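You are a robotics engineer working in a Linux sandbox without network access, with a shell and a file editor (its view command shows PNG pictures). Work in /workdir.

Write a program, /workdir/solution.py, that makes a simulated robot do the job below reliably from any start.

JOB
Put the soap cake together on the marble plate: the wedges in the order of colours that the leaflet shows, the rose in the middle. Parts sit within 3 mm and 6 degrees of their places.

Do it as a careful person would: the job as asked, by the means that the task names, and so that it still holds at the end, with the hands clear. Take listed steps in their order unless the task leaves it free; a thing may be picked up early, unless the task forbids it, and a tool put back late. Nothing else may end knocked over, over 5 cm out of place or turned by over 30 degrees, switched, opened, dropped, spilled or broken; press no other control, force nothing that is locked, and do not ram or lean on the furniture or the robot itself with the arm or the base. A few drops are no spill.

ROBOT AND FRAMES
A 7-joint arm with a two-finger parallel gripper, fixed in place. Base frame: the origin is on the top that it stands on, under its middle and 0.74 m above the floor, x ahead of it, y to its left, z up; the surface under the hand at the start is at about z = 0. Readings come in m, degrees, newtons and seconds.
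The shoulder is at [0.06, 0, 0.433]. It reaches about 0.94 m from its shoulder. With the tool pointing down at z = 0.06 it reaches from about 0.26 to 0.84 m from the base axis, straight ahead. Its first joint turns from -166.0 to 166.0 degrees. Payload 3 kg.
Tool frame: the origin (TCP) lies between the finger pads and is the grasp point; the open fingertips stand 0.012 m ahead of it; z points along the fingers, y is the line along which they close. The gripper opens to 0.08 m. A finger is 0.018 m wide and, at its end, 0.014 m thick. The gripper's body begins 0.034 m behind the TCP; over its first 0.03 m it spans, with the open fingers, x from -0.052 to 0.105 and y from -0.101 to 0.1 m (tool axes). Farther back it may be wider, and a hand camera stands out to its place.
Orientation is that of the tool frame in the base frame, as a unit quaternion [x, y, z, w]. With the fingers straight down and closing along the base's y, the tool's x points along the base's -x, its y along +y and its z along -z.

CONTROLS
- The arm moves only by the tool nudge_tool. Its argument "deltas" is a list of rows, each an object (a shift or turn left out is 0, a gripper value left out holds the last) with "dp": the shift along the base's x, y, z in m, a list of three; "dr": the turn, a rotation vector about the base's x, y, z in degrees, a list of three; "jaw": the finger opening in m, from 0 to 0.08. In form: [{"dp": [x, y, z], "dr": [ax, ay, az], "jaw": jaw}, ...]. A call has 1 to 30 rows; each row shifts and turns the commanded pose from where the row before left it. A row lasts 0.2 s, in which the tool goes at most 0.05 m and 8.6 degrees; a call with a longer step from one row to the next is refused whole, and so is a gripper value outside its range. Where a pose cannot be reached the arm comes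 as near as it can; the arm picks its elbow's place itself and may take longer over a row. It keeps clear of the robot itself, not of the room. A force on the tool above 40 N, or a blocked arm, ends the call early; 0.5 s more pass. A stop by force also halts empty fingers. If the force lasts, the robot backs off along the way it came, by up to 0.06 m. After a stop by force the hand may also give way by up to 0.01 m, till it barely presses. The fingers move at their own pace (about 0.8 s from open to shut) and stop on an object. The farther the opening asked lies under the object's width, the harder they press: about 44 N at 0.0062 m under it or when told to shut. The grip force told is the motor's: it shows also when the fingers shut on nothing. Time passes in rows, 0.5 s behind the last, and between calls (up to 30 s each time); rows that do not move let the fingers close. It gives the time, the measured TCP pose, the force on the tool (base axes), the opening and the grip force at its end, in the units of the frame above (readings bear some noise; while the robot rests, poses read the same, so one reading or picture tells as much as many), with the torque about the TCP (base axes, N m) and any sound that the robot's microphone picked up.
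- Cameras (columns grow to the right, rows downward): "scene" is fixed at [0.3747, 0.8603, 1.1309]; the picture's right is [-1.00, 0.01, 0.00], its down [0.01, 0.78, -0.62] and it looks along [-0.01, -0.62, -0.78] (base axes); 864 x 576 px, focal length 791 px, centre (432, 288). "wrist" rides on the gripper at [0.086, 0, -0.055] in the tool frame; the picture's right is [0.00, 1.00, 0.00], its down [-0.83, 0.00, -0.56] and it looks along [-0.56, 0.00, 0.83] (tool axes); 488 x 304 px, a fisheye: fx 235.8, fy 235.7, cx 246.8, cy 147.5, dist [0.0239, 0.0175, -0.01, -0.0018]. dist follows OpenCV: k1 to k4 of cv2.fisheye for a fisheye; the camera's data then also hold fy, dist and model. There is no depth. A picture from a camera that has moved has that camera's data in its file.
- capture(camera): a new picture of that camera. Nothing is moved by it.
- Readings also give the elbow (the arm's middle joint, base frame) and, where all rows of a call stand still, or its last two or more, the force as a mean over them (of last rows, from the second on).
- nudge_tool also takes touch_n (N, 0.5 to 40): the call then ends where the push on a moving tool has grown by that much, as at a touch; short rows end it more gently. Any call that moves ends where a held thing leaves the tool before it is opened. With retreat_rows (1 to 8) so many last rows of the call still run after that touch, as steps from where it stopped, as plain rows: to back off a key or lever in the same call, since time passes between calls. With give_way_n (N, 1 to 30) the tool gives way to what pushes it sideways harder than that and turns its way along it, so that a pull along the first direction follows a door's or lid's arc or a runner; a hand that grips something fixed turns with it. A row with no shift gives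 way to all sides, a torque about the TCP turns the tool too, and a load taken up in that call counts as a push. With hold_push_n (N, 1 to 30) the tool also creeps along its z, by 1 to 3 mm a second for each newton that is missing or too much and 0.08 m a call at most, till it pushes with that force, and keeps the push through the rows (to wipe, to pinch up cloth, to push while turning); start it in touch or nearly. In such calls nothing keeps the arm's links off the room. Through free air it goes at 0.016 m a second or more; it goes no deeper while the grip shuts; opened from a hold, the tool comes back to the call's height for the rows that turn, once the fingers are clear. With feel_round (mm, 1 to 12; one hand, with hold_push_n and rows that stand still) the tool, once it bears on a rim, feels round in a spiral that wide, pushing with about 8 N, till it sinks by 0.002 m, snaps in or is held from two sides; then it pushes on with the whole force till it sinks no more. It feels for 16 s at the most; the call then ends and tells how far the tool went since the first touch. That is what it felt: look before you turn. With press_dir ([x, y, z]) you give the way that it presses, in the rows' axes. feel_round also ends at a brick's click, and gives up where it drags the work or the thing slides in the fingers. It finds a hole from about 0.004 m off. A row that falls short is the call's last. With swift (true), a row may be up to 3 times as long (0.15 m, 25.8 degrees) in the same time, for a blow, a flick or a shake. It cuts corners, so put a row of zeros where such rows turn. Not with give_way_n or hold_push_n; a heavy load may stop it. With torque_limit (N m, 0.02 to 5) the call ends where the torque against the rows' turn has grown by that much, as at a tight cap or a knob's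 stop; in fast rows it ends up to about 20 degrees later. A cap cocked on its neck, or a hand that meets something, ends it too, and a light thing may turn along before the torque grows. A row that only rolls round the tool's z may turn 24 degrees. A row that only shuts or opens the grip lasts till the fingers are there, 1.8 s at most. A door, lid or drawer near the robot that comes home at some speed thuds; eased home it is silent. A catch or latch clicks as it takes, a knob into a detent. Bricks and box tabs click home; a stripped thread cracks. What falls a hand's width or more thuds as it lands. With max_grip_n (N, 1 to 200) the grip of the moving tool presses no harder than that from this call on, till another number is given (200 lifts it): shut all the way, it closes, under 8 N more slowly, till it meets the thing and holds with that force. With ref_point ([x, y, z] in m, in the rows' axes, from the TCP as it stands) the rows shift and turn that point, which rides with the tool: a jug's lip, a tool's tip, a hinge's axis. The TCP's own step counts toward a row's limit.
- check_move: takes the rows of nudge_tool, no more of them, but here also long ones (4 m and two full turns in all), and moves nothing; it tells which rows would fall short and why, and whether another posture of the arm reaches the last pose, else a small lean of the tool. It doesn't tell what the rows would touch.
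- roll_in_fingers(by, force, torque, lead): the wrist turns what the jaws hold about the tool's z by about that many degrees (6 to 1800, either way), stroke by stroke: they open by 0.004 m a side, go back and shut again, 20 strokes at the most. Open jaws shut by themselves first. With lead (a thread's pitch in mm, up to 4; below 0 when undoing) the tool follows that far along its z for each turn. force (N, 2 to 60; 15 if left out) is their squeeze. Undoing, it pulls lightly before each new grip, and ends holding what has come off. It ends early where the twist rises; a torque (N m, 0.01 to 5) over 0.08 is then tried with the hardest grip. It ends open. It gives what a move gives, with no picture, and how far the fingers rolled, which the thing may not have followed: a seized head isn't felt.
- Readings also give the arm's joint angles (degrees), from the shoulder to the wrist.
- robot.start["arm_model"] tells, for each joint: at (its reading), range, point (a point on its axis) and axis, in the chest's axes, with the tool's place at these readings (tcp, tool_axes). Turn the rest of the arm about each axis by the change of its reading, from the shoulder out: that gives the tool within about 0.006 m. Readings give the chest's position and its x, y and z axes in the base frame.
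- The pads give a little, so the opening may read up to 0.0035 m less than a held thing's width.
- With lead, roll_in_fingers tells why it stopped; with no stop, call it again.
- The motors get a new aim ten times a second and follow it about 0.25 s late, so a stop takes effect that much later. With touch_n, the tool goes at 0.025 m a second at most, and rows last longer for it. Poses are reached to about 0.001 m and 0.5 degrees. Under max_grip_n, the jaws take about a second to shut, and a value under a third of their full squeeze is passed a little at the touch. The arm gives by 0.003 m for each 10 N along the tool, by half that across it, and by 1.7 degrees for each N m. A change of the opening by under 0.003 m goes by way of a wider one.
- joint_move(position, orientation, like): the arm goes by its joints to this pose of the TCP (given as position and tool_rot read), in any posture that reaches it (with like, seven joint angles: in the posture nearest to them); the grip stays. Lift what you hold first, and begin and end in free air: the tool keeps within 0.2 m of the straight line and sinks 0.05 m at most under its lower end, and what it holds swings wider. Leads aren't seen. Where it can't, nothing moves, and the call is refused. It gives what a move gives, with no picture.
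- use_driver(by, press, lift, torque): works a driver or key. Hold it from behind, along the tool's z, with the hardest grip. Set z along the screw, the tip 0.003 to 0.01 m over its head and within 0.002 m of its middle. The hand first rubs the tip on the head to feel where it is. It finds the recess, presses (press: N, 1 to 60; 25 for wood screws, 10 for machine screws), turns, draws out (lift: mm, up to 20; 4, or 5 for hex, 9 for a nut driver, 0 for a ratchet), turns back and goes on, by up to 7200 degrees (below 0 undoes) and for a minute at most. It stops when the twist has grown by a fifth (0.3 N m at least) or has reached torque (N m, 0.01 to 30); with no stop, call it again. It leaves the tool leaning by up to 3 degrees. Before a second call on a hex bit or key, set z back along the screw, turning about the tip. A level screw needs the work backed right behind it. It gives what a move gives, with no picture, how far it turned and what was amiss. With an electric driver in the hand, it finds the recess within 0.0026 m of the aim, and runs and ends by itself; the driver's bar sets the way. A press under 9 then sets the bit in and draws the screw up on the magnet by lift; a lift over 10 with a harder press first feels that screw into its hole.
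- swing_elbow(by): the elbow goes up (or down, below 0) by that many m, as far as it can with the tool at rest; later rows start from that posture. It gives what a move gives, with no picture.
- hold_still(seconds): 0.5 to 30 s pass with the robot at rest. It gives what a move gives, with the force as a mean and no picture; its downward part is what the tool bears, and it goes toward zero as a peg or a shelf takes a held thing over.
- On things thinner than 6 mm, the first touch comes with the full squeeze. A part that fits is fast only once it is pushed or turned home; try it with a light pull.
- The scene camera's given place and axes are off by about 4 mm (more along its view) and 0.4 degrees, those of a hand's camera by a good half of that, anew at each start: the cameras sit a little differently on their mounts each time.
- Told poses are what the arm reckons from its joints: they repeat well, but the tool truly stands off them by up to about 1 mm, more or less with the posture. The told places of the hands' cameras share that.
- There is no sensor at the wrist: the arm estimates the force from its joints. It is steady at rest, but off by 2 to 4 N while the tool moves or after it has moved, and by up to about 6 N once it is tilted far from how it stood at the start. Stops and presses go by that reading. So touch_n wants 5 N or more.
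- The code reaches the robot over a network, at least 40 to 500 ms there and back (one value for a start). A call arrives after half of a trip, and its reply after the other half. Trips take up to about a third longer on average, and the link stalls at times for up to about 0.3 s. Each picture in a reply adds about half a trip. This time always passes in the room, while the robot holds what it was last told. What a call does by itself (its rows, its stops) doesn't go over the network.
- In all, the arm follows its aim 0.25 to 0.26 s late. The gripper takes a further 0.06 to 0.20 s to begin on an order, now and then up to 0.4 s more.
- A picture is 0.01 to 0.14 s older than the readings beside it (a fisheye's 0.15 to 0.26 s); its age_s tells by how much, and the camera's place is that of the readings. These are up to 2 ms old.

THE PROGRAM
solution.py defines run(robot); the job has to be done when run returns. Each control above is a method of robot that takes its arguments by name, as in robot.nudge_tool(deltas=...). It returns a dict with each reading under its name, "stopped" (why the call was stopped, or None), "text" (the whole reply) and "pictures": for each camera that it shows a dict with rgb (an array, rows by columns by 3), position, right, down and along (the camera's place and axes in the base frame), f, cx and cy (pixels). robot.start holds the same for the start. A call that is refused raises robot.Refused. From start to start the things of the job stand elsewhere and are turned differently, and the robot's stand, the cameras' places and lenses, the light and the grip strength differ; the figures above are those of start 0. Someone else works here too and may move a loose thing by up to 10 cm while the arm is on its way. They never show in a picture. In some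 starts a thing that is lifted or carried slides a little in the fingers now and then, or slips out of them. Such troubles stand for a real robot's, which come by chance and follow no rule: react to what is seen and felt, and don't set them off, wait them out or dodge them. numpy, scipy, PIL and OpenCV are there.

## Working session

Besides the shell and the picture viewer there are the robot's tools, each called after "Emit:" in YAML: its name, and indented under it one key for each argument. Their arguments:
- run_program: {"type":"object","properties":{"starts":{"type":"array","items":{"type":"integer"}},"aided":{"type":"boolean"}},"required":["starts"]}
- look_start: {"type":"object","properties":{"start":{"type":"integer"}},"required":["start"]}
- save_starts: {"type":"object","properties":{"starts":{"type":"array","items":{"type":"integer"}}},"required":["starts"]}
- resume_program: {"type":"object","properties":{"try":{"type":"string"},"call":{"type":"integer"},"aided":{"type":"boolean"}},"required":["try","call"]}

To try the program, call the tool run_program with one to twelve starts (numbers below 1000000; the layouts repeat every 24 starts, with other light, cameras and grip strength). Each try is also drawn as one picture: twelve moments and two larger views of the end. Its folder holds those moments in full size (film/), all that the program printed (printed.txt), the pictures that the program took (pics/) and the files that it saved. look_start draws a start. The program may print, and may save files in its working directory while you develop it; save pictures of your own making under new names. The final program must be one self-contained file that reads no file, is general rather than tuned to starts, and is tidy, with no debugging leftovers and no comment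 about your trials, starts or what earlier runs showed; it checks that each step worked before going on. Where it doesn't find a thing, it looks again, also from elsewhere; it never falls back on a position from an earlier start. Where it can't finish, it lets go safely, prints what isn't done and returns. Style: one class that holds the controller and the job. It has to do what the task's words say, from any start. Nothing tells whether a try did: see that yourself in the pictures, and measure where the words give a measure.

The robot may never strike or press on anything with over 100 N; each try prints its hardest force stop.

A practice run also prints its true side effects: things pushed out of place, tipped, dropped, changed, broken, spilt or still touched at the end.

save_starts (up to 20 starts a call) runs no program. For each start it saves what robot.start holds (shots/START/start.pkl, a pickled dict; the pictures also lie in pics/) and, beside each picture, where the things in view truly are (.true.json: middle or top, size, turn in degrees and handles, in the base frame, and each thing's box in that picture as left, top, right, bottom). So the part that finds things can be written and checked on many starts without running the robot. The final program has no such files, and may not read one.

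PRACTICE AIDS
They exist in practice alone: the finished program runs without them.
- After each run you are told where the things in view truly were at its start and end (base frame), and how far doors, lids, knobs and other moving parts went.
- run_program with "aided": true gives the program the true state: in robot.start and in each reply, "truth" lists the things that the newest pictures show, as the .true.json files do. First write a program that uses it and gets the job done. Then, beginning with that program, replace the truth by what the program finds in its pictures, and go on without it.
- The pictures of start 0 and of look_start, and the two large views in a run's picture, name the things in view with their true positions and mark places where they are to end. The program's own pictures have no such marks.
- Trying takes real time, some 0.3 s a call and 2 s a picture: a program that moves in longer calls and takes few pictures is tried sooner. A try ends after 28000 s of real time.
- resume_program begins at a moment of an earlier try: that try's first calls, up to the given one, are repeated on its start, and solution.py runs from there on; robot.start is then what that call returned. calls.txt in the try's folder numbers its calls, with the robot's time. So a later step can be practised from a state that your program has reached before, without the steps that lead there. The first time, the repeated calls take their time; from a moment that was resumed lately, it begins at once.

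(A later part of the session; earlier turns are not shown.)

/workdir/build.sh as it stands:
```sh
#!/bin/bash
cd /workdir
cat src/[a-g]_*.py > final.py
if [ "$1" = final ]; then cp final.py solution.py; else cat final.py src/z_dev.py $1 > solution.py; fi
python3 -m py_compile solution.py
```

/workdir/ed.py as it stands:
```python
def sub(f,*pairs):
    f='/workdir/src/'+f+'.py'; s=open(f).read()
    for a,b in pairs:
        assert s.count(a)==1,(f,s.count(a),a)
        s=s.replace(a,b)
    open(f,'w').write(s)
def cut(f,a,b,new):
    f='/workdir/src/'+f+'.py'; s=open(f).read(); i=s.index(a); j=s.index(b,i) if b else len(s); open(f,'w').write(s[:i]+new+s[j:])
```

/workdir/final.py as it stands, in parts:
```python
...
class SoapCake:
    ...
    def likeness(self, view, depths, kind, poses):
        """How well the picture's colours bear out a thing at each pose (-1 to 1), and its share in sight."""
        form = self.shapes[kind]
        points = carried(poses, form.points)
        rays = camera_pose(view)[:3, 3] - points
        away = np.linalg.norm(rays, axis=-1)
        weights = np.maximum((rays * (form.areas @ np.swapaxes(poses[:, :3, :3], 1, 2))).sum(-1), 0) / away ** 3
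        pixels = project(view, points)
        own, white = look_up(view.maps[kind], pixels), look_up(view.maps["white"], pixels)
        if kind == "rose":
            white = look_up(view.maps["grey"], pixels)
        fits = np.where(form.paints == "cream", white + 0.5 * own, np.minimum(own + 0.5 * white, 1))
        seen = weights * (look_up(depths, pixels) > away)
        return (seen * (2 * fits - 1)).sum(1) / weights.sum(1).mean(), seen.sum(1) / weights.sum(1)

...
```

Emit:
run_program:
  starts: [28,32]
  aided: true

```text
start 28: the program ran to its end; ended at 985 s after 418 calls; force stops 0; side effects: none; picture: runs/023_start28/film.png
truly, at the start (base frame, m): marble plate middle [0.247, 0.45, 0.012], turned -88.0 degrees; pink soap wedge middle [0.255, 0.064, 0.029], turned -85.0 degrees; purple soap wedge middle [0.094, 0.707, 0.029], turned 162.0 degrees; yellow soap wedge middle [0.254, 0.155, 0.029], turned -137.0 degrees; black soap wedge middle [0.196, 0.605, 0.029], turned 71.0 degrees; pink soap wedge middle [0.2, 0.759, 0.029], turned -135.0 degrees; purple soap wedge middle [0.287, 0.248, 0.029], turned 26.0 degrees; yellow soap wedge middle [0.092, 0.578, 0.029], turned -161.0 degrees; black soap wedge middle [0.179, 0.283, 0.029], turned -53.0 degrees; soap rose middle [0.366, 0.719, 0.036], turned -111.0 degrees; soap cake leaflet middle [0.527, 0.45, 0.133], turned -90.0 degrees
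truly, at the end (base frame, m): marble plate middle [0.247, 0.45, 0.012], turned -88.0 degrees; pink soap wedge middle [0.302, 0.452, 0.047], turned 2.0 degrees; purple soap wedge middle [0.21, 0.412, 0.046], turned -133.0 degrees; yellow soap wedge middle [0.249, 0.393, 0.048], turned -89.0 degrees; black soap wedge middle [0.038, 0.489, 0.029], turned -60.0 degrees; pink soap wedge middle [0.195, 0.448, 0.045], turned -179.0 degrees; purple soap wedge middle [0.282, 0.489, 0.045], turned 46.0 degrees; yellow soap wedge middle [0.246, 0.503, 0.045], turned 91.0 degrees; black soap wedge middle [0.248, 0.44, 0.049], turned 57.0 degrees; soap rose middle [0.366, 0.719, 0.036], turned -111.0 degrees; soap cake leaflet middle [0.527, 0.45, 0.133], turned -90.0 degrees
FORCED [52] ('tip', (0, -55, 0)) pink
Looking again: the part slipped out of the fingers.
Looking again: the yellow part is no longer where it was.
Looking again: there is no place for the pink part.
solution.py:694: RuntimeWarning: invalid value encountered in divide
  return (seen * (2 * fits - 1)).sum(1) / weights.sum(1).mean(), seen.sum(1) / weights.sum(1)
FORCED [164] ('tip', (70, 0, 0)) pink
Looking again: the part slipped out of the fingers.
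FORCED [257] ('over', (-0.01, 0.035, 0)) yellow
Looking again: the part slipped out of the fingers.
FORCED [363] ('over', (-0.03, 0.03, 0)) black
Looking again: the part slipped out of the fingers.
Looking again: the black part did not go into its seat.
Looking again: the hand was stopped on its way down.
Looking again: the pink part is not clearly where it was.
Looking again: the pink part is no longer where it was.
Not done: these parts are not in their places: black, black, rose.
END [('black', [1, 5]), ('rose', [8])] cpu 213 mount [ 85.1  -1.6 -54.4]

start 32: the program ran to its end; ended at 1410 s after 507 calls; force stops 0; side effects: none; picture: runs/023_start32/film.png
truly, at the start (base frame, m): marble plate middle [0.561, 0.103, 0.012], turned -135.0 degrees; pink soap wedge middle [0.49, -0.038, 0.029], turned 108.0 degrees; purple soap wedge middle [0.632, 0.324, 0.029], turned -47.0 degrees; yellow soap wedge middle [0.37, -0.083, 0.029], turned -83.0 degrees; black soap wedge middle [0.863, 0.165, 0.029], turned 3.0 degrees; pink soap wedge middle [0.726, 0.407, 0.029], turned 108.0 degrees; purple soap wedge middle [0.322, 0.125, 0.029], turned -2.0 degrees; yellow soap wedge middle [0.753, 0.258, 0.029], turned -176.0 degrees; black soap wedge middle [0.24, -0.154, 0.029], turned -46.0 degrees; soap rose middle [0.416, 0.173, 0.036], turned -94.0 degrees
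truly, at the end (base frame, m): marble plate middle [0.561, 0.103, 0.012], turned -135.0 degrees; pink soap wedge middle [0.599, 0.066, 0.045], turned -45.0 degrees; purple soap wedge middle [0.613, 0.103, 0.045], turned 1.0 degrees; yellow soap wedge middle [0.525, 0.066, 0.045], turned -135.0 degrees; black soap wedge middle [0.568, 0.107, 0.07], turned 114.0 degrees; pink soap wedge middle [0.523, 0.14, 0.045], turned 136.0 degrees; purple soap wedge middle [0.509, 0.103, 0.045], turned -180.0 degrees; yellow soap wedge middle [0.599, 0.14, 0.045], turned 45.0 degrees; black soap wedge middle [0.562, 0.051, 0.045], turned -90.0 degrees; soap rose middle [0.416, 0.173, 0.036], turned -94.0 degrees; soap cake leaflet middle [0.709, -0.114, 0.133], turned -135.0 degrees
FORCED [43] ('tip', (0, -55, 0)) pink
Looking again: the part slipped out of the fingers.
FORCED [136] ('tip', (70, 0, 0)) pink
Looking again: the part slipped out of the fingers.
FORCED [265] ('over', (-0.01, 0.035, 0)) yellow
Looking again: the part slipped out of the fingers.
Looking again: the yellow part is no longer where it was.
FORCED [386] ('over', (-0.03, 0.03, 0)) black
Looking again: the part slipped out of the fingers.
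Looking again: the black part is not clearly where it was.
Looking again: the pink part is not clearly where it was.
Looking again: the hand was stopped on its way down.
Looking again: the black part is no longer where it was.
Looking again: the black part cannot be reached.
Not done: these parts are not in their places: black, rose.
END [('black', [5]), ('rose', [8])] cpu 491 mount [ 82.5   1.3 -54.6]
```

```bash
cd /workdir && awk '/FORCED \[363\]/{f=1} f' runs/023_start28/trace.txt | cut -c1-220; echo; awk '/FORCED \[386\]/{f=1} f' runs/023_start32/trace.txt | cut -c1-220; echo; awk '/FORCED \[52\]/{f=1} /FORCED \[164\]/{f=0} f' runs/023_start28/trace.txt | cut -c1-220
```

```text
FORCED [363] ('over', (-0.03, 0.03, 0)) black
Looking again: the part slipped out of the fingers.
PICK [371] black (0.1958,0.6052,-0.0003 h70.5 t0.1) err[-0.2, 0.3, -0.3] -0.5d T0 tilt 0 seat=True open 0.060 q=[70, 40, 8, 109, -10, 31, -76]
   gap 0.0477 in hand[-0.5, -0.0, 32.4]
   [382] wrist 2.6s held[-0.8, -0.1, 31.9] t0.3 q[0.7  0.83] err[-0.5, -0.7, 0.4] -0.1d T0
   in 5 off [-1.   2.7 13.1]
Looking again: the black part did not go into its seat.
   [389] scene 3.5s +black(0.2066,0.4993,0.0000 h136.1 t0.0) held[-0.8, -0.1, 31.9] t0.3 q[0.7  0.83] err[-0.4, -0.3, 0.5] -0.1d T1
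   [390] wrist 4.7s -black(0.2066,0.4993,0.0000 h136.1 t0.0) held[-0.8, -0.1, 31.9] t0.3 q[0.87 0.84] err[-0.4, -0.3, 0.5] -0.1d T1
   in 5 off [-0.1  0.4 34.4]
Looking again: the hand was stopped on its way down.
   [394] scene 3.5s held[-0.8, -0.1, 31.9] t0.3 q[0.87 0.84] err[-0.6, -0.6, 0.4] -0.8d T0
   [395] wrist 3.1s held[-0.8, -0.1, 31.9] t0.3 q[0.82 0.79] err[-0.6, -0.6, 0.4] -0.8d T0
   [399] wrist 6.8s +black(0.2780,0.4426,0.0453 h36.3 t87.5) held[-0.8, -0.1, 31.9] t0.3 q[0.65 0.64 0.54 0.36 0.28 0.18] err[0.9, 1.0, -0.3] -0.7d T0
   [402] wrist 1.4s held[-0.8, -0.1, 31.9] t0.3 q[0.76 0.74 0.63 0.71 0.34 0.23] err[0.6, 0.3, -0.0] 0.1d T0
REL [404] black (0.0390,0.4896,0.0003 h-60.4 t0.3) F=[-0.3, 0.9, 1.2] clock 943.4
Looking again: the pink part is not clearly where it was.
   [412] scene 4.8s +pink(0.1924,0.4516,0.0188 h-179.9 t1.7)
   seat pink 6 [0.79 0.57] err[-0.3, 0.5, 0.0] 0.1d T0
PICK [413] pink (0.1947,0.4485,0.0160 h-178.9 t0.0) err[-0.3, 0.5, 0.0] 0.1d T0 tilt 0 seat=False open 0.060 q=[78, 22, -4, 142, 6, 16, -23]
Looking again: the pink part is no longer where it was.
Not done: these parts are not in their places: black, black, rose.
END [('black', [1, 5]), ('rose', [8])] cpu 213 mount [ 85.1  -1.6 -54.4]

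FORCED [386] ('over', (-0.03, 0.03, 0)) black
Looking again: the part slipped out of the fingers.
PICK [396] black (0.2403,-0.1533,-0.0000 h-45.5 t0.0) err[0.3, 0.7, -0.0] 0.5d T0 tilt 0 seat=True open 0.030 q=[-15, 16, -38, 156, -135, -14, -124]
   gap 0.0163 in hand[-1.6, -7.5, 58.2]
   [410] wrist 7.8s held[-2.9, -7.7, 59.3] t0.4 q[0.49 0.46 0.64 0.42 0.28 0.21] err[-0.7, -0.0, -1.2] 0.1d T0
   in 1 off [-0.4  0.8  1.3]
REL [413] black (0.5611,0.0509,0.0174 h-89.9 t0.4) F=[-1.0, 0.7, 0.7] clock 1013.6
   [416] wrist 6.7s +black(0.5701,0.1021,0.0761 h118.9 t154.4)
   seat black 1 [0.68 0.65] err[-0.2, -0.1, -0.1] 0.2d T0
   [417] scene 5.2s -black(0.5701,0.1021,0.0761 h118.9 t154.4) +black(0.5698,0.1089,0.0176 h5.4 t90.0)
Looking again: the black part is not clearly where it was.
   [421] scene 5.2s +black(0.5747,0.0236,0.0176 h-93.3 t90.0)
   [422] wrist 10.5s -black(0.5747,0.0236,0.0176 h-93.3 t90.0)
Looking again: the pink part is not clearly where it was.
   [426] scene 12.2s +pink(0.5925,0.0475,-0.0000 h-45.4 t0.0)
   seat pink 2 [0.88 0.9 ] err[-0.6, -0.4, -0.0] 0.2d T0
PICK [427] pink (0.5984,0.0666,0.0160 h-44.8 t0.0) err[-0.6, -0.4, -0.0] 0.2d T0 tilt 0 seat=False open 0.060 q=[-35, 38, 38, 125, -45, 32, -188]
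Looking again: the hand was stopped on its way down.
   seat black None [0.76 0.82] err[-1.2, -1.6, 4.3] 0.8d T0
   [437] wrist 7.8s +black(0.5610,0.0506,0.0203 h-89.2 t2.5)
   seat black 1 [0.78 0.57] err[-0.4, 0.2, 0.4] 0.2d T0
   [440] wrist 9.0s -black(0.5698,0.1089,0.0176 h5.4 t90.0)
   [445] wrist 7.6s +black(0.5623,0.1039,0.0226 h127.6 t6.2)
PICK [451] black (0.5591,0.0988,0.0275 h127.2 t9.7) err[-4.1, -7.3, -13.9] 13.2d T48 tilt 2 seat=False open 0.030 q=[8, 22, 3, 132, -2, 26, -161]
Looking again: the black part is no longer where it was.
   [460] wrist 9.5s -black(0.5535,0.1057,0.0251 h10.8 t5.9)
   [502] scene 2.3s +black(0.8565,-0.0472,0.0176 h143.6 t90.0)
Looking again: the black part cannot be reached.
Not done: these parts are not in their places: black, rose.
END [('black', [5]), ('rose', [8])] cpu 491 mount [ 82.5   1.3 -54.6]

FORCED [52] ('tip', (0, -55, 0)) pink
Looking again: the part slipped out of the fingers.
   [57] scene 1.6s +pink(0.2205,0.0551,0.0176 h74.1 t90.0)
   [58] wrist 3.0s -pink(0.2205,0.0551,0.0176 h74.1 t90.0) +pink(0.2216,0.0760,0.0178 h-97.7 t90.0)
PICK [65] pink (0.2001,0.7592,0.0001 h-135.8 t0.1) err[0.0, 0.2, 0.1] -0.8d T0 tilt 0 seat=True open 0.060 q=[79, 66, 1, 58, -1, 55, -55]
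   gap 0.0477 in hand[-0.4, 0.0, 31.4]
   [77] wrist 0.8s held[-0.4, 0.0, 31.4] t0.1 q[0.9  0.88] err[0.2, 0.3, -0.1] -0.7d T0
   in 6 off [ 0.2 -0.5  0.2]
REL [80] pink (0.1950,0.4484,0.0162 h-179.2 t0.1) F=[0.9, 1.0, -0.2] clock 171.4
   seat pink 6 [0.85 0.63] err[-0.1, 0.7, -0.0] 0.1d T0
PICK [88] yellow (0.2538,0.1555,0.0002 h-137.6 t0.0) err[-0.3, 0.5, 0.2] -0.6d T0 tilt 0 seat=False open 0.060 q=[40, 17, -19, 163, -104, -6, -8]
   [92] wrist 2.3s -yellow(0.2538,0.1555,0.0002 h-137.6 t0.0) +yellow(0.2200,0.2110,0.0003 h-137.4 t0.0)
Looking again: the yellow part is no longer where it was.
PICK [98] pink (0.2217,0.0758,0.0177 h-97.5 t90.0) err[-1.0, -0.4, -0.3] -0.5d T90 tilt 0 seat=False open 0.067 q=[18, 23, -14, 162, -128, -9, -41]
   gap 0.0524 in hand[10.2, -0.4, -0.5]
Looking again: there is no place for the pink part.
   [108] scene 0.3s held[10.2, -0.4, -0.5] t89.7 q[] err[-1.2, 0.1, 0.6] -0.6d T90
   [109] wrist 1.3s held[9.9, -0.5, 0.6] t86.8 q[0.84 0.97] err[-1.6, 0.2, 0.9] 0.6d T90
   [114] wrist 0.8s held[9.9, -0.5, 0.6] t86.8 q[1.02 0.99] err[-0.3, 0.7, 0.4] 0.8d T89
REL [116] pink (0.0022,0.4805,0.0169 h-111.2 t86.3) F=[0.8, 1.1, 2.0] clock 255.1
PICK [126] pink (0.0036,0.4798,0.0178 h-112.6 t89.9) err[0.9, -0.0, -0.2] -0.6d T90 tilt 20 seat=False open 0.067 q=[64, 44, 41, 119, -57, 55, -192]
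   gap 0.0524 in hand[-31.2, 0.4, 11.2]
   [142] wrist 0.6s held[-31.8, 0.5, 11.1] t70.9 q[0.91 0.95] err[0.0, -0.4, -0.9] -0.2d T8
REL [144] pink (-0.0504,0.5493,0.0017 h-120.3 t7.8) F=[-0.1, 2.4, -1.6] clock 320.3
PICK [155] pink (-0.0523,0.5528,0.0001 h-121.4 t0.1) err[-0.3, -0.2, 0.1] -0.4d T0 tilt 0 seat=True open 0.060 q=[101, 34, 1, 122, -1, 24, -47]
   gap 0.0477 in hand[-0.8, 0.0, 32.3]
```

View /workdir/runs/023_start28/film.png

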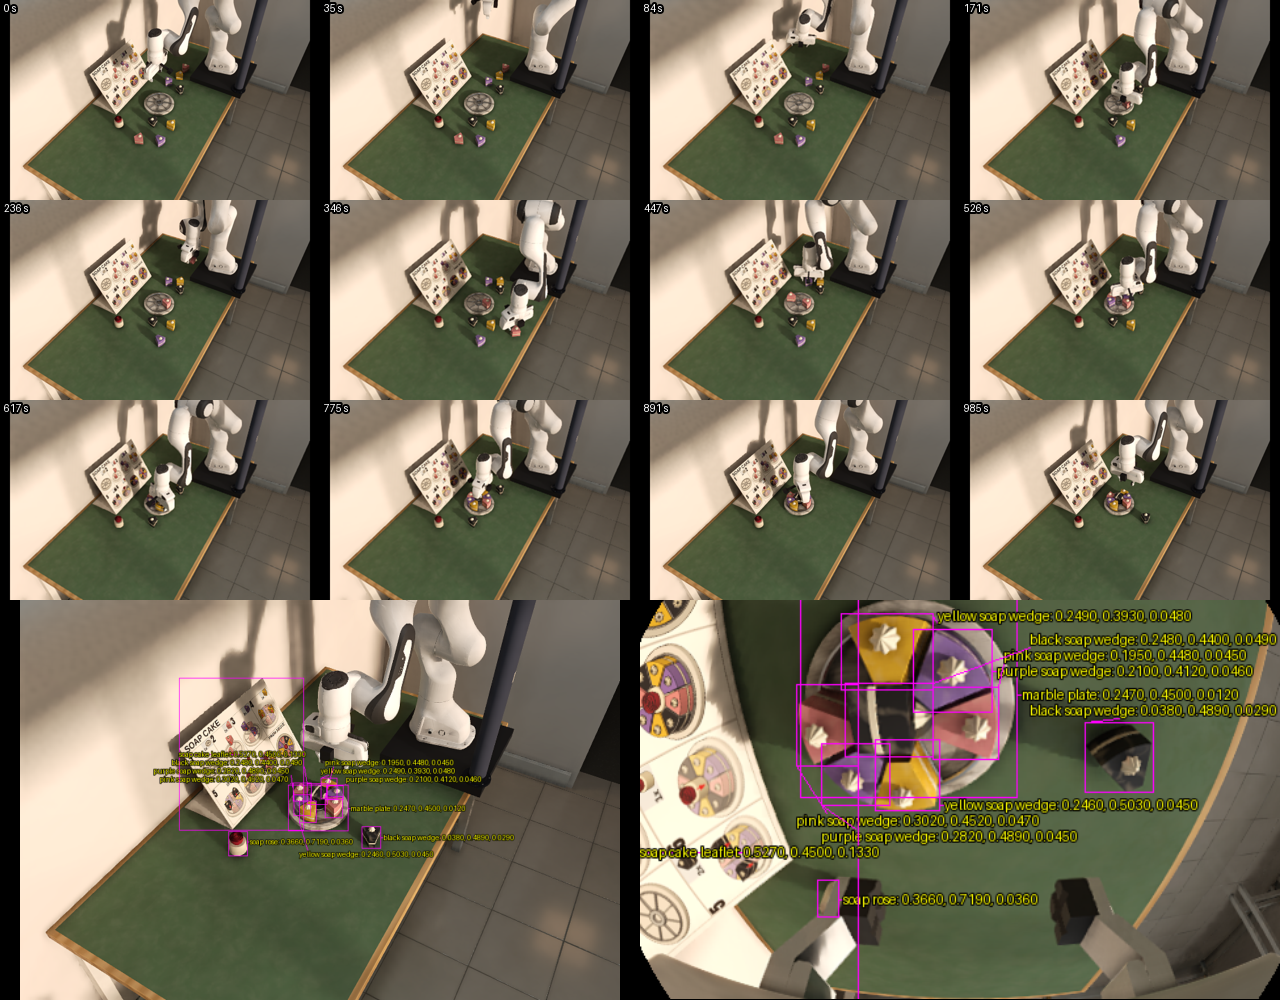

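```bash
cd /workdir && PYTHONPATH=/workdir python3 - <<'E'
from ed import *
sub('d_see',("weights = np.maximum((rays * (form.areas @ np.swapaxes(poses[:, :3, :3], 1, 2))).sum(-1), 0) / away ** 3","weights = np.maximum((rays * (form.areas @ np.swapaxes(poses[:, :3, :3], 1, 2))).sum(-1), 1e-12) / away ** 3"))
E
./build.sh && echo ok
```

```text
ok
```

Emit:
run_program:
  starts: [29,30,31,33,35]
  aided: true

```text
start 29: the program ran to its end; ended at 715 s after 322 calls; force stops 0; side effects: none; picture: runs/024_start29/film.png
truly, at the start (base frame, m): marble plate middle [0.459, 0.396, 0.012], turned 43.0 degrees; pink soap wedge middle [0.613, 0.656, 0.029], turned -89.0 degrees; purple soap wedge middle [0.369, 0.149, 0.029], turned -120.0 degrees; yellow soap wedge middle [0.632, 0.504, 0.029], turned -116.0 degrees; black soap wedge middle [0.271, 0.039, 0.029], turned -91.0 degrees; pink soap wedge middle [0.263, 0.352, 0.029], turned -126.0 degrees; purple soap wedge middle [0.61, 0.239, 0.029], turned 162.0 degrees; yellow soap wedge middle [0.339, 0.259, 0.029], turned -176.0 degrees; black soap wedge middle [0.727, 0.488, 0.029], turned -48.0 degrees; soap rose middle [0.565, 0.103, 0.036], turned 131.0 degrees; soap cake leaflet middle [0.264, 0.585, 0.133], turned 45.0 degrees
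truly, at the end (base frame, m): marble plate middle [0.459, 0.396, 0.012], turned 43.0 degrees; pink soap wedge middle [0.425, 0.434, 0.045], turned 133.0 degrees; purple soap wedge middle [0.511, 0.395, 0.045], turned -3.0 degrees; yellow soap wedge middle [0.421, 0.361, 0.045], turned -138.0 degrees; black soap wedge middle [0.457, 0.344, 0.045], turned -93.0 degrees; pink soap wedge middle [0.495, 0.359, 0.045], turned -48.0 degrees; purple soap wedge middle [0.407, 0.398, 0.045], turned 178.0 degrees; yellow soap wedge middle [0.497, 0.432, 0.045], turned 43.0 degrees; black soap wedge middle [0.462, 0.448, 0.045], turned 87.0 degrees; soap rose middle [0.459, 0.396, 0.052], turned -176.0 degrees; soap cake leaflet middle [0.264, 0.585, 0.133], turned 45.0 degrees
Looking again: the part slipped out of the fingers.
Looking again: the part slipped out of the fingers.
Looking again: the part slipped out of the fingers.
The cake is put together.
END [] cpu 108 mount [ 81.7   0.9 -55.1]

start 30: the program ran to its end; ended at 592 s after 289 calls; force stops 0; side effects: none; picture: runs/024_start30/film.png
truly, at the start (base frame, m): marble plate middle [0.166, 0.321, 0.012], turned 129.0 degrees; pink soap wedge middle [0.411, 0.428, 0.029], turned -121.0 degrees; purple soap wedge middle [0.175, 0.644, 0.029], turned 168.0 degrees; yellow soap wedge middle [0.403, 0.22, 0.029], turned -79.0 degrees; black soap wedge middle [0.234, 0.569, 0.029], turned -96.0 degrees; pink soap wedge middle [0.364, 0.605, 0.029], turned 13.0 degrees; purple soap wedge middle [0.102, 0.523, 0.029], turned -161.0 degrees; yellow soap wedge middle [0.311, 0.691, 0.029], turned -98.0 degrees; black soap wedge middle [0.373, 0.068, 0.029], turned 1.0 degrees; soap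 rose middle [0.16, 0.749, 0.036], turned -81.0 degrees
truly, at the end (base frame, m): marble plate middle [0.166, 0.321, 0.012], turned 129.0 degrees; pink soap wedge middle [0.218, 0.315, 0.045], turned -6.0 degrees; purple soap wedge middle [0.126, 0.288, 0.045], turned -140.0 degrees; yellow soap wedge middle [0.171, 0.372, 0.045], turned 85.0 degrees; black soap wedge middle [0.2, 0.28, 0.045], turned -50.0 degrees; pink soap wedge middle [0.114, 0.327, 0.045], turned 174.0 degrees; purple soap wedge middle [0.207, 0.353, 0.045], turned 39.0 degrees; yellow soap wedge middle [0.161, 0.269, 0.045], turned -96.0 degrees; black soap wedge middle [0.133, 0.361, 0.045], turned 130.0 degrees; soap rose middle [0.166, 0.32, 0.052], turned -77.0 degrees; soap cake leaflet middle [0.568, 0.396, 0.133], turned -90.0 degrees
The cake is put together.
END [] cpu 79 mount [ 83.9  -1.9 -52.7]

start 31: the program ran to its end; ended at 553 s after 280 calls; force stops 0; side effects: none; picture: runs/024_start31/film.png
truly, at the start (base frame, m): marble plate middle [0.571, 0.072, 0.012], turned 179.0 degrees; pink soap wedge middle [0.357, 0.068, 0.029], turned -42.0 degrees; purple soap wedge middle [0.82, 0.135, 0.029], turned 116.0 degrees; yellow soap wedge middle [0.256, 0.015, 0.029], turned -66.0 degrees; black soap wedge middle [0.825, -0.131, 0.029], turned 140.0 degrees; pink soap wedge middle [0.872, -0.027, 0.029], turned 70.0 degrees; purple soap wedge middle [0.421, 0.162, 0.029], turned -89.0 degrees; yellow soap wedge middle [0.73, 0.106, 0.029], turned -166.0 degrees; black soap wedge middle [0.191, 0.229, 0.029], turned -89.0 degrees; soap rose middle [0.7, 0.241, 0.036], turned 76.0 degrees; soap cake leaflet middle [0.507, -0.174, 0.133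], turned -180.0 degrees
truly, at the end (base frame, m): marble plate middle [0.571, 0.072, 0.012], turned 179.0 degrees; pink soap wedge middle [0.57, 0.02, 0.045], turned -91.0 degrees; purple soap wedge middle [0.535, 0.109, 0.045], turned 134.0 degrees; yellow soap wedge middle [0.623, 0.071, 0.045], turned -1.0 degrees; black soap wedge middle [0.533, 0.035, 0.045], turned -136.0 degrees; pink soap wedge middle [0.571, 0.124, 0.045], turned 89.0 degrees; purple soap wedge middle [0.607, 0.034, 0.045], turned -46.0 degrees; yellow soap wedge middle [0.519, 0.073, 0.045], turned 179.0 degrees; black soap wedge middle [0.608, 0.109, 0.045], turned 44.0 degrees; soap rose middle [0.571, 0.071, 0.052], turned 74.0 degrees; soap cake leaflet middle [0.507, -0.174, 0.133], turned -180.0 degrees
The cake is put together.
END [] cpu 91 mount [ 86.5   0.  -53.5]

start 33: the program ran to its end; ended at 541 s after 281 calls; force stops 0; side effects: none; picture: runs/024_start33/film.png
truly, at the start (base frame, m): marble plate middle [0.351, 0.53, 0.012], turned 55.0 degrees; pink soap wedge middle [0.504, 0.643, 0.029], turned 155.0 degrees; purple soap wedge middle [0.423, 0.232, 0.029], turned 97.0 degrees; yellow soap wedge middle [0.624, 0.649, 0.029], turned -62.0 degrees; black soap wedge middle [0.276, 0.28, 0.029], turned 129.0 degrees; pink soap wedge middle [0.051, 0.511, 0.029], turned 6.0 degrees; purple soap wedge middle [0.496, 0.421, 0.029], turned 113.0 degrees; yellow soap wedge middle [0.153, 0.442, 0.029], turned 151.0 degrees; black soap wedge middle [0.62, 0.424, 0.029], turned 15.0 degrees; soap rose middle [0.083, 0.319, 0.036], turned -177.0 degrees
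truly, at the end (base frame, m): marble plate middle [0.351, 0.53, 0.012], turned 55.0 degrees; pink soap wedge middle [0.308, 0.559, 0.045], turned 145.0 degrees; purple soap wedge middle [0.402, 0.539, 0.045], turned 10.0 degrees; yellow soap wedge middle [0.381, 0.573, 0.045], turned 55.0 degrees; black soap wedge middle [0.361, 0.478, 0.045], turned -81.0 degrees; pink soap wedge middle [0.394, 0.5, 0.045], turned -35.0 degrees; purple soap wedge middle [0.3, 0.52, 0.045], turned -170.0 degrees; yellow soap wedge middle [0.321, 0.487, 0.045], turned -124.0 degrees; black soap wedge middle [0.341, 0.581, 0.045], turned 100.0 degrees; soap rose middle [0.351, 0.53, 0.052], turned 179.0 degrees; soap cake leaflet middle [0.214, 0.74, 0.133], turned 43.0 degrees
Looking again: the pink part is no longer where it was.
The cake is put together.
END [] cpu 89 mount [ 83.7   0.4 -54.3]

start 35: the program ran to its end; ended at 520 s after 272 calls; force stops 0; side effects: none; picture: runs/024_start35/film.png
truly, at the start (base frame, m): marble plate middle [0.336, 0.407, 0.012], turned -29.0 degrees; pink soap wedge middle [0.412, 0.183, 0.029], turned -139.0 degrees; purple soap wedge middle [0.244, 0.693, 0.029], turned -146.0 degrees; yellow soap wedge middle [0.16, 0.323, 0.029], turned 79.0 degrees; black soap wedge middle [0.275, 0.613, 0.029], turned 84.0 degrees; pink soap wedge middle [0.254, 0.821, 0.029], turned -93.0 degrees; purple soap wedge middle [0.255, 0.216, 0.029], turned 46.0 degrees; yellow soap wedge middle [0.154, 0.481, 0.029], turned 146.0 degrees; black soap wedge middle [0.378, 0.072, 0.029], turned 62.0 degrees; soap rose middle [0.42, 0.618, 0.036], turned -176.0 degrees
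truly, at the end (base frame, m): marble plate middle [0.336, 0.407, 0.012], turned -29.0 degrees; pink soap wedge middle [0.286, 0.392, 0.045], turned -164.0 degrees; purple soap wedge middle [0.311, 0.361, 0.045], turned -119.0 degrees; yellow soap wedge middle [0.321, 0.458, 0.045], turned 107.0 degrees; black soap wedge middle [0.29, 0.433, 0.045], turned 151.0 degrees; pink soap wedge middle [0.386, 0.421, 0.045], turned 17.0 degrees; purple soap wedge middle [0.36, 0.452, 0.045], turned 61.0 degrees; yellow soap wedge middle [0.351, 0.357, 0.045], turned -74.0 degrees; black soap wedge middle [0.382, 0.381, 0.045], turned -29.0 degrees; soap rose middle [0.336, 0.407, 0.052], turned -169.0 degrees; soap cake leaflet middle [0.581, 0.457, 0.133], turned -91.0 degrees
Looking again: the yellow part is no longer where it was.
The cake is put together.
END [] cpu 80 mount [ 86.3  -1.  -54. ]
```

```bash
cd /workdir; ls runs/024_start29; cat bench.py; cat slides.py; grep -n -B4 -A4 "slipped" runs/024_start29/trace.txt | cut -c1-200
```

```text
calls.txt
film
film.png
log.pkl
pics
printed.txt
solution.py
states.pkl
trace.txt
"""at(run, n): (job with the current code, in the state before capture n; its view)."""
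import os,pickle,cv2
from replay import *
G={}; exec(open('/workdir/final.py').read()+open('/workdir/src/z_dev.py').read(),G)
globals().update({k:v for k,v in G.items() if not k.startswith('__') and k not in ('run','Rec')})
_c={}
def logs(r):
    if r not in _c:
        d=rundir(r); log=pickle.load(open(d+'/log.pkl','rb'))
        if not os.path.exists(d+'/states.pkl'):
            H={}; exec(open(d+'/solution.py').read(),H); S={}; ol=H['Dev'].look
            def look(s,camera): S[s.robot.n+1]=G['snap'](s); return ol(s,camera)
            H['Dev'].look=look; job=H['Dev'](H['Rec'](Play(log,10**6)))
            try:
                with contextlib.redirect_stdout(io.StringIO()): job.run()
            except Stop: pass
            pickle.dump(S,open(d+'/states.pkl','wb'))
        _c[r]=log,pickle.load(open(d+'/states.pkl','rb')),G['Dev'](G['Rec'](Play(log,0)))
    return _c[r]
def at(r,n):
    log,S,job=logs(r); job.__dict__.update(pickle.loads(S[n])); job.robot.truth=log[n][2].get('truth'); job.robot.n=n
    r0=job.robot; job.robot=type('R',(),{'capture':staticmethod(lambda camera: log[n][2])})
    v=G['SoapCake'].look(job,log[n][1]['camera']); job.robot=r0
    return job,v
def caps(r,camera='wrist'):
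    log,S,_=logs(r); return [n for n in S if n<len(log) and log[n][1]['camera']==camera]
if __name__=='__main__':
    import sys
    for r in sys.argv[1:]: logs(r)
import pickle,sys,glob,numpy as np
from scipy.spatial.transform import Rotation as R
for d in [g for a in sys.argv[1:] for g in sorted(glob.glob(f'runs/{a}*'))]:
    log=pickle.load(open(d+'/log.pkl','rb')); last=None; lifts=0
    for n,(nm,k,rep) in enumerate(log):
        if isinstance(rep,str) or nm in('capture','start') or not rep.get('truth'): continue
        T=rep['truth']; T=T['things'] if isinstance(T,dict) else T
        p=np.array(rep['position']); M=R.from_quat(rep['tool_rot']).as_matrix()
        held=rep['grasp_force']>3 and rep['finger_gap']>0.012
        if not held:
            if last is not None and rep['finger_gap']<0.012:
                x=min([x for x in T if x['name']==last[2]],key=lambda x:np.linalg.norm(x['centre']-p))
                print(d,n,nm,'SLIP',last[2],p,'->',x['centre'],x['tilt'])
            last=None; continue
        x=min([x for x in T if 'wedge' in x['name'] or 'rose' in x['name']],key=lambda x:np.linalg.norm(x['centre']-p))
        rel=M.T@(x['centre']-p)*1e3; tl=np.degrees(np.arccos(-M[2,2]))
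        if last is None: lifts+=1
        elif np.linalg.norm(rel-last[0])>2.5: print(d,n,nm,'slide',x['name'],last[0].round(1),'->',rel.round(1),'tilt',last[1],'->',x['tilt'],'tool',round(tl),'z',p[2],rep['wrist_force'])
        last=(rel,x['tilt'],x['name'])
    print(d,'lifts',lifts)
17-REL [84] pink (0.4250,0.4348,0.0163 h132.5 t0.1) F=[-0.6, 1.2, 3.0] clock 197.7
18-   seat pink 2 [0.95 0.64] err[-0.7, 0.8, -0.3] -0.5d T0
19-PICK [91] purple (0.6100,0.2395,-0.0002 h161.8 t0.1) err[-0.0, 0.4, -0.2] -0.2d T0 tilt 0 seat=True open 0.060 q=[23, 38, 1, 114, -2, 28, -47]
20-   [99] stopped: stopped in row 8: the held thing left the tool; the commanded pose is now the measured one F=[-0.4, 1.5, 0.3]
21:Looking again: the part slipped out of the fingers.
22-   [100] scene 1.9s +purple(0.6292,0.2329,-0.0001 h167.8 t0.0)
23-PICK [104] purple (0.6299,0.2320,-0.0001 h167.4 t0.1) err[0.9, 0.9, -0.1] 0.4d T0 tilt 0 seat=True open 0.060 q=[19, 39, 3, 111, -4, 30, -53]
24-   gap 0.0479 in hand[-0.3, 0.0, 32.3]
25-   [115] wrist 1.2s held[-0.4, -0.2, 32.0] t0.7 q[0.86 0.9 ] err[0.5, 1.2, -0.1] -0.5d T0
--
62-   seat black 1 [0.85 0.78] err[0.3, 0.8, 0.3] 0.5d T0
63-PICK [272] rose (0.5660,0.1029,0.0000 h0.0 t0.0) err[1.0, -0.1, 0.0] -131.0d T0 tilt 0 seat=True open 0.053 q=[13, 24, -1, 134, 1, 22, -169]
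64-   gap 0.0389 in hand[0.1, -0.0, 64.8]
65-   [281] stopped: the held thing left the tool; the commanded pose is now the measured one F=[-0.7, 0.2, 0.8]
66:Looking again: the part slipped out of the fingers.
67-   [282] scene 0.3s +rose(0.5409,0.2526,0.0001 h0.0 t0.0)
68-PICK [286] rose (0.5402,0.2514,0.0001 h0.0 t0.0) err[1.2, 0.4, 0.1] -127.0d T0 tilt 0 seat=True open 0.053 q=[28, 27, 0, 128, 0, 25, -152]
69-   [294] stopped: stopped in row 8: the held thing left the tool; the commanded pose is now the measured one F=[-1.1, 0.3, -0.5]
70:Looking again: the part slipped out of the fingers.
71-   [295] scene 0.2s +rose(0.5400,0.2568,0.0001 h0.0 t0.0)
72-PICK [296] rose (0.5389,0.2551,0.0002 h0.0 t0.0) err[0.9, 0.1, 0.2] -141.0d T0 tilt 0 seat=True open 0.053 q=[27, 26, 0, 128, -1, 25, -152]
73-   gap 0.0392 in hand[0.4, 0.0, 65.1]
74-   [307] wrist 0.5s held[0.4, -0.0, 65.1] t0.5 q[0.95 0.93] err[0.4, 1.0, -0.2] -140.8d T0
```

```bash
cd /workdir && python3 slides.py 01 02 2>&1 | grep -v "lifts" | cut -c1-200 | grep -v -E "02[03]_|018_" | tail -60; sed -n 275,283p runs/024_start29/calls.txt | cut -c1-250
```

```text
Traceback (most recent call last):
  File "/workdir/slides.py", line 4, in <module>
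FileNotFoundError: [Errno 2] No such file or directory: 'runs/011_start2/log.pkl'
275 615.6 s capture
276 620.6 s nudge_tool
277 622.7 s nudge_tool
278 624.5 s nudge_tool
279 627.0 s nudge_tool
280 629.9 s joint_move
281 630.3 s capture
282 631.3 s capture
283 634.9 s joint_move
```

```bash
cd /workdir && sed -i "s#^    log=pickle.load#    if not __import__('os').path.exists(d+'/log.pkl'): continue\n    log=pickle.load#" slides.py && python3 slides.py 01 02 2>&1 | grep -v "lifts" | cut -c1-200 | grep -v -E "02[03]_|018_" | tail -60
```

```text
/workdir/slides.py:17: RuntimeWarning: invalid value encountered in arccos
  rel=M.T@(x['centre']-p)*1e3; tl=np.degrees(np.arccos(-M[2,2]))
runs/014_start5 259 nudge_tool SLIP black soap wedge [0.7105 0.4718 0.1259] -> [0.719, 0.481, 0.029] 0
runs/014_start5 366 nudge_tool SLIP soap rose [0.5488 0.0997 0.1555] -> [0.548, 0.101, 0.036] 0
runs/016_start1 78 nudge_tool SLIP purple soap wedge [0.7778 0.2661 0.1266] -> [0.772, 0.265, 0.029] 0
runs/016_start1 186 nudge_tool SLIP yellow soap wedge [0.7383 0.1243 0.1266] -> [0.735, 0.127, 0.029] 0
runs/016_start1 293 joint_move SLIP black soap wedge [0.5166 0.0728 0.1406] -> [0.581, 0.169, 0.045] 0
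runs/016_start5 71 nudge_tool slide pink soap wedge [15.9  3.9 28.1] -> [17.5  3.8 25.9] tilt 5 -> 0 tool 45 z 0.0597 [-3.0, -2.2, 4.1]
runs/016_start5 241 nudge_tool slide black soap wedge [ 3.8 -0.3  3.6] -> [14.9  0.4 14.1] tilt 2 -> 0 tool 28 z 0.0485 [-2.4, -1.1, -1.2]
runs/017_start8 101 joint_move slide purple soap wedge [-4.   0.4  2.1] -> [-0.6 -1.5  3.2] tilt 0 -> 4 tool 4 z 0.1233 [-1.5, -0.1, -0.9]
runs/021_start26 192 joint_move slide black soap wedge [-24.6   0.1  21.7] -> [-11.3   0.4  32. ] tilt 0 -> 29 tool 32 z 0.1948 [1.6, -1.5, -2.3]
runs/021_start26 194 joint_move slide black soap wedge [-10.5  -1.1  31.9] -> [-18.5  -0.   29.1] tilt 29 -> 31 tool 40 z 0.2112 [0.9, -0.4, -3.2]
runs/021_start26 199 joint_move slide black soap wedge [-19.   -0.   28.7] -> [-16.8  -0.3  29.9] tilt 26 -> 27 tool 25 z 0.1939 [-0.8, 0.0, -1.2]
runs/021_start26 200 joint_move slide black soap wedge [-16.8  -0.3  29.9] -> [-10.8   0.2  32.4] tilt 27 -> 9 tool 14 z 0.1806 [2.4, -0.6, -1.6]
runs/024_start30 53 joint_move slide pink soap wedge [ 0.5 -1.4  3.3] -> [0.7 1.1 3.1] tilt 0 -> 0 tool 0 z 0.1331 [0.6, 1.1, -0.3]
```

```bash
cd /workdir && ls -d runs/*start2 runs/*start26; for d in runs/*start2; do echo $d; tail -5 $d/printed.txt | cut -c1-200; done; grep -h "no longer" -B2 runs/02*/trace.txt | grep -E "wrist.* -.* \+" | cut -c1-200
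```

```text
runs/008_start2
runs/009_start2
runs/010_start2
runs/011_start2
runs/012_start2
runs/013_start2
runs/021_start26
runs/008_start2
  File "solution.py", line 1233, in calibrate
    views = (views if distance(was, self.plate.pose) < 0.008 else []) + [view] * self.plate.in_view
                                                                        ~~~~~~~^~~~~~~~~~~~~~~~~~~~
TypeError: can't multiply sequence by non-int of type 'numpy.bool'

runs/009_start2
Trying again: there is no free way for the arm.
   [1074] wrist 0.7s held[-0.7, 0.2, 32.0] t1.7 v1 err[0.8, -1.3, -1.6] 0.2d T0
   [1075] scene 0.1s held[-0.7, 0.2, 32.0] t1.7 v1 err[0.8, -1.3, -1.6] 0.2d T0
Trying again: there is no free way for the arm.
END [('black', [1, 5]), ('rose', [8])] cpu 276 mount [-0.9  1.5  0.8]
runs/010_start2
Trying again: the black part cannot be reached.
   [216] wrist 1.9s plate err[-0.7, -0.3, -0.7] -0.1d T0
   [219] wrist 1.9s plate err[-0.7, -0.3, -0.7] -0.1d T0
Trying again: the black part cannot be reached.
END [('black', [5]), ('rose', [8])] cpu 69 mount [ 84.2  -0.8 -54.8]
runs/011_start2
side (0.0445, 4.7)
side 6N [0.442, 0.07, 0.029] -44.0 0 [0.4408, 0.0704, 0.0299] 0.0445 [0.2, -1.3, 0.5]
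(0.0443, 12.9)
side 15N [0.442, 0.07, 0.029] -44.0 0 [0.4408, 0.0704, 0.0299] 0.0443 [0.2, -1.3, 0.5]
held [0.442, 0.07, 0.029] -44.0 0 [0.4408, 0.0704, 0.0299] 0.0443 [0.2, -1.3, 0.5]
runs/012_start2
Trying again: the black part cannot be reached.
   [213] wrist 1.7s plate err[-1.1, -0.3, -0.2] -0.1d T0
   [216] wrist 1.7s plate err[-1.1, -0.3, -0.2] -0.1d T0
Trying again: the black part cannot be reached.
END [('black', [5]), ('rose', [8])] cpu 68 mount [ 84.3  -1.  -55.1]
runs/013_start2
370.3 [0.8989, 0.155, 0.092] [0.7, -1.6, -0.8] [([0.975, 0.206, 0.029], 17.0, 0)]
371.4 [0.9013, 0.1551, 0.0845] [-0.1, -1.6, -1.3] [([0.975, 0.206, 0.029], 17.0, 0)]
372.6 [0.9052, 0.1557, 0.0765] [-0.1, -0.6, 0.4] [([0.975, 0.206, 0.029], 17.0, 0)]
373.8 [0.9073, 0.1555, 0.0693] [0.4, -0.7, -0.6] [([0.975, 0.206, 0.029], 17.0, 0)]
374.9 [0.9102, 0.1554, 0.061] [-0.4, -1.2, -0.9] [([0.975, 0.206, 0.029], 17.0, 0)]
   [259] wrist 1.8s -rose(0.2533,-0.0064,0.0003 h-0.0 t0.0) +rose(0.2096,-0.0414,0.0000 h0.0 t0.0)
   [92] wrist 2.3s -yellow(0.2538,0.1555,0.0002 h-137.6 t0.0) +yellow(0.2200,0.2110,0.0003 h-137.4 t0.0)
   [320] wrist 3.7s -yellow(0.7526,0.2578,0.0004 h-175.5 t0.0) +yellow(0.7794,0.2095,0.0001 h-177.6 t0.0)
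   [62] wrist 5.3s -pink(0.0506,0.5109,0.0003 h6.9 t0.1) +pink(-0.0147,0.5151,-0.0002 h4.2 t0.1)
   [169] wrist 4.7s -yellow(0.1545,0.4805,0.0002 h145.8 t0.1) +yellow(0.1587,0.5313,-0.0005 h139.8 t0.1)
```

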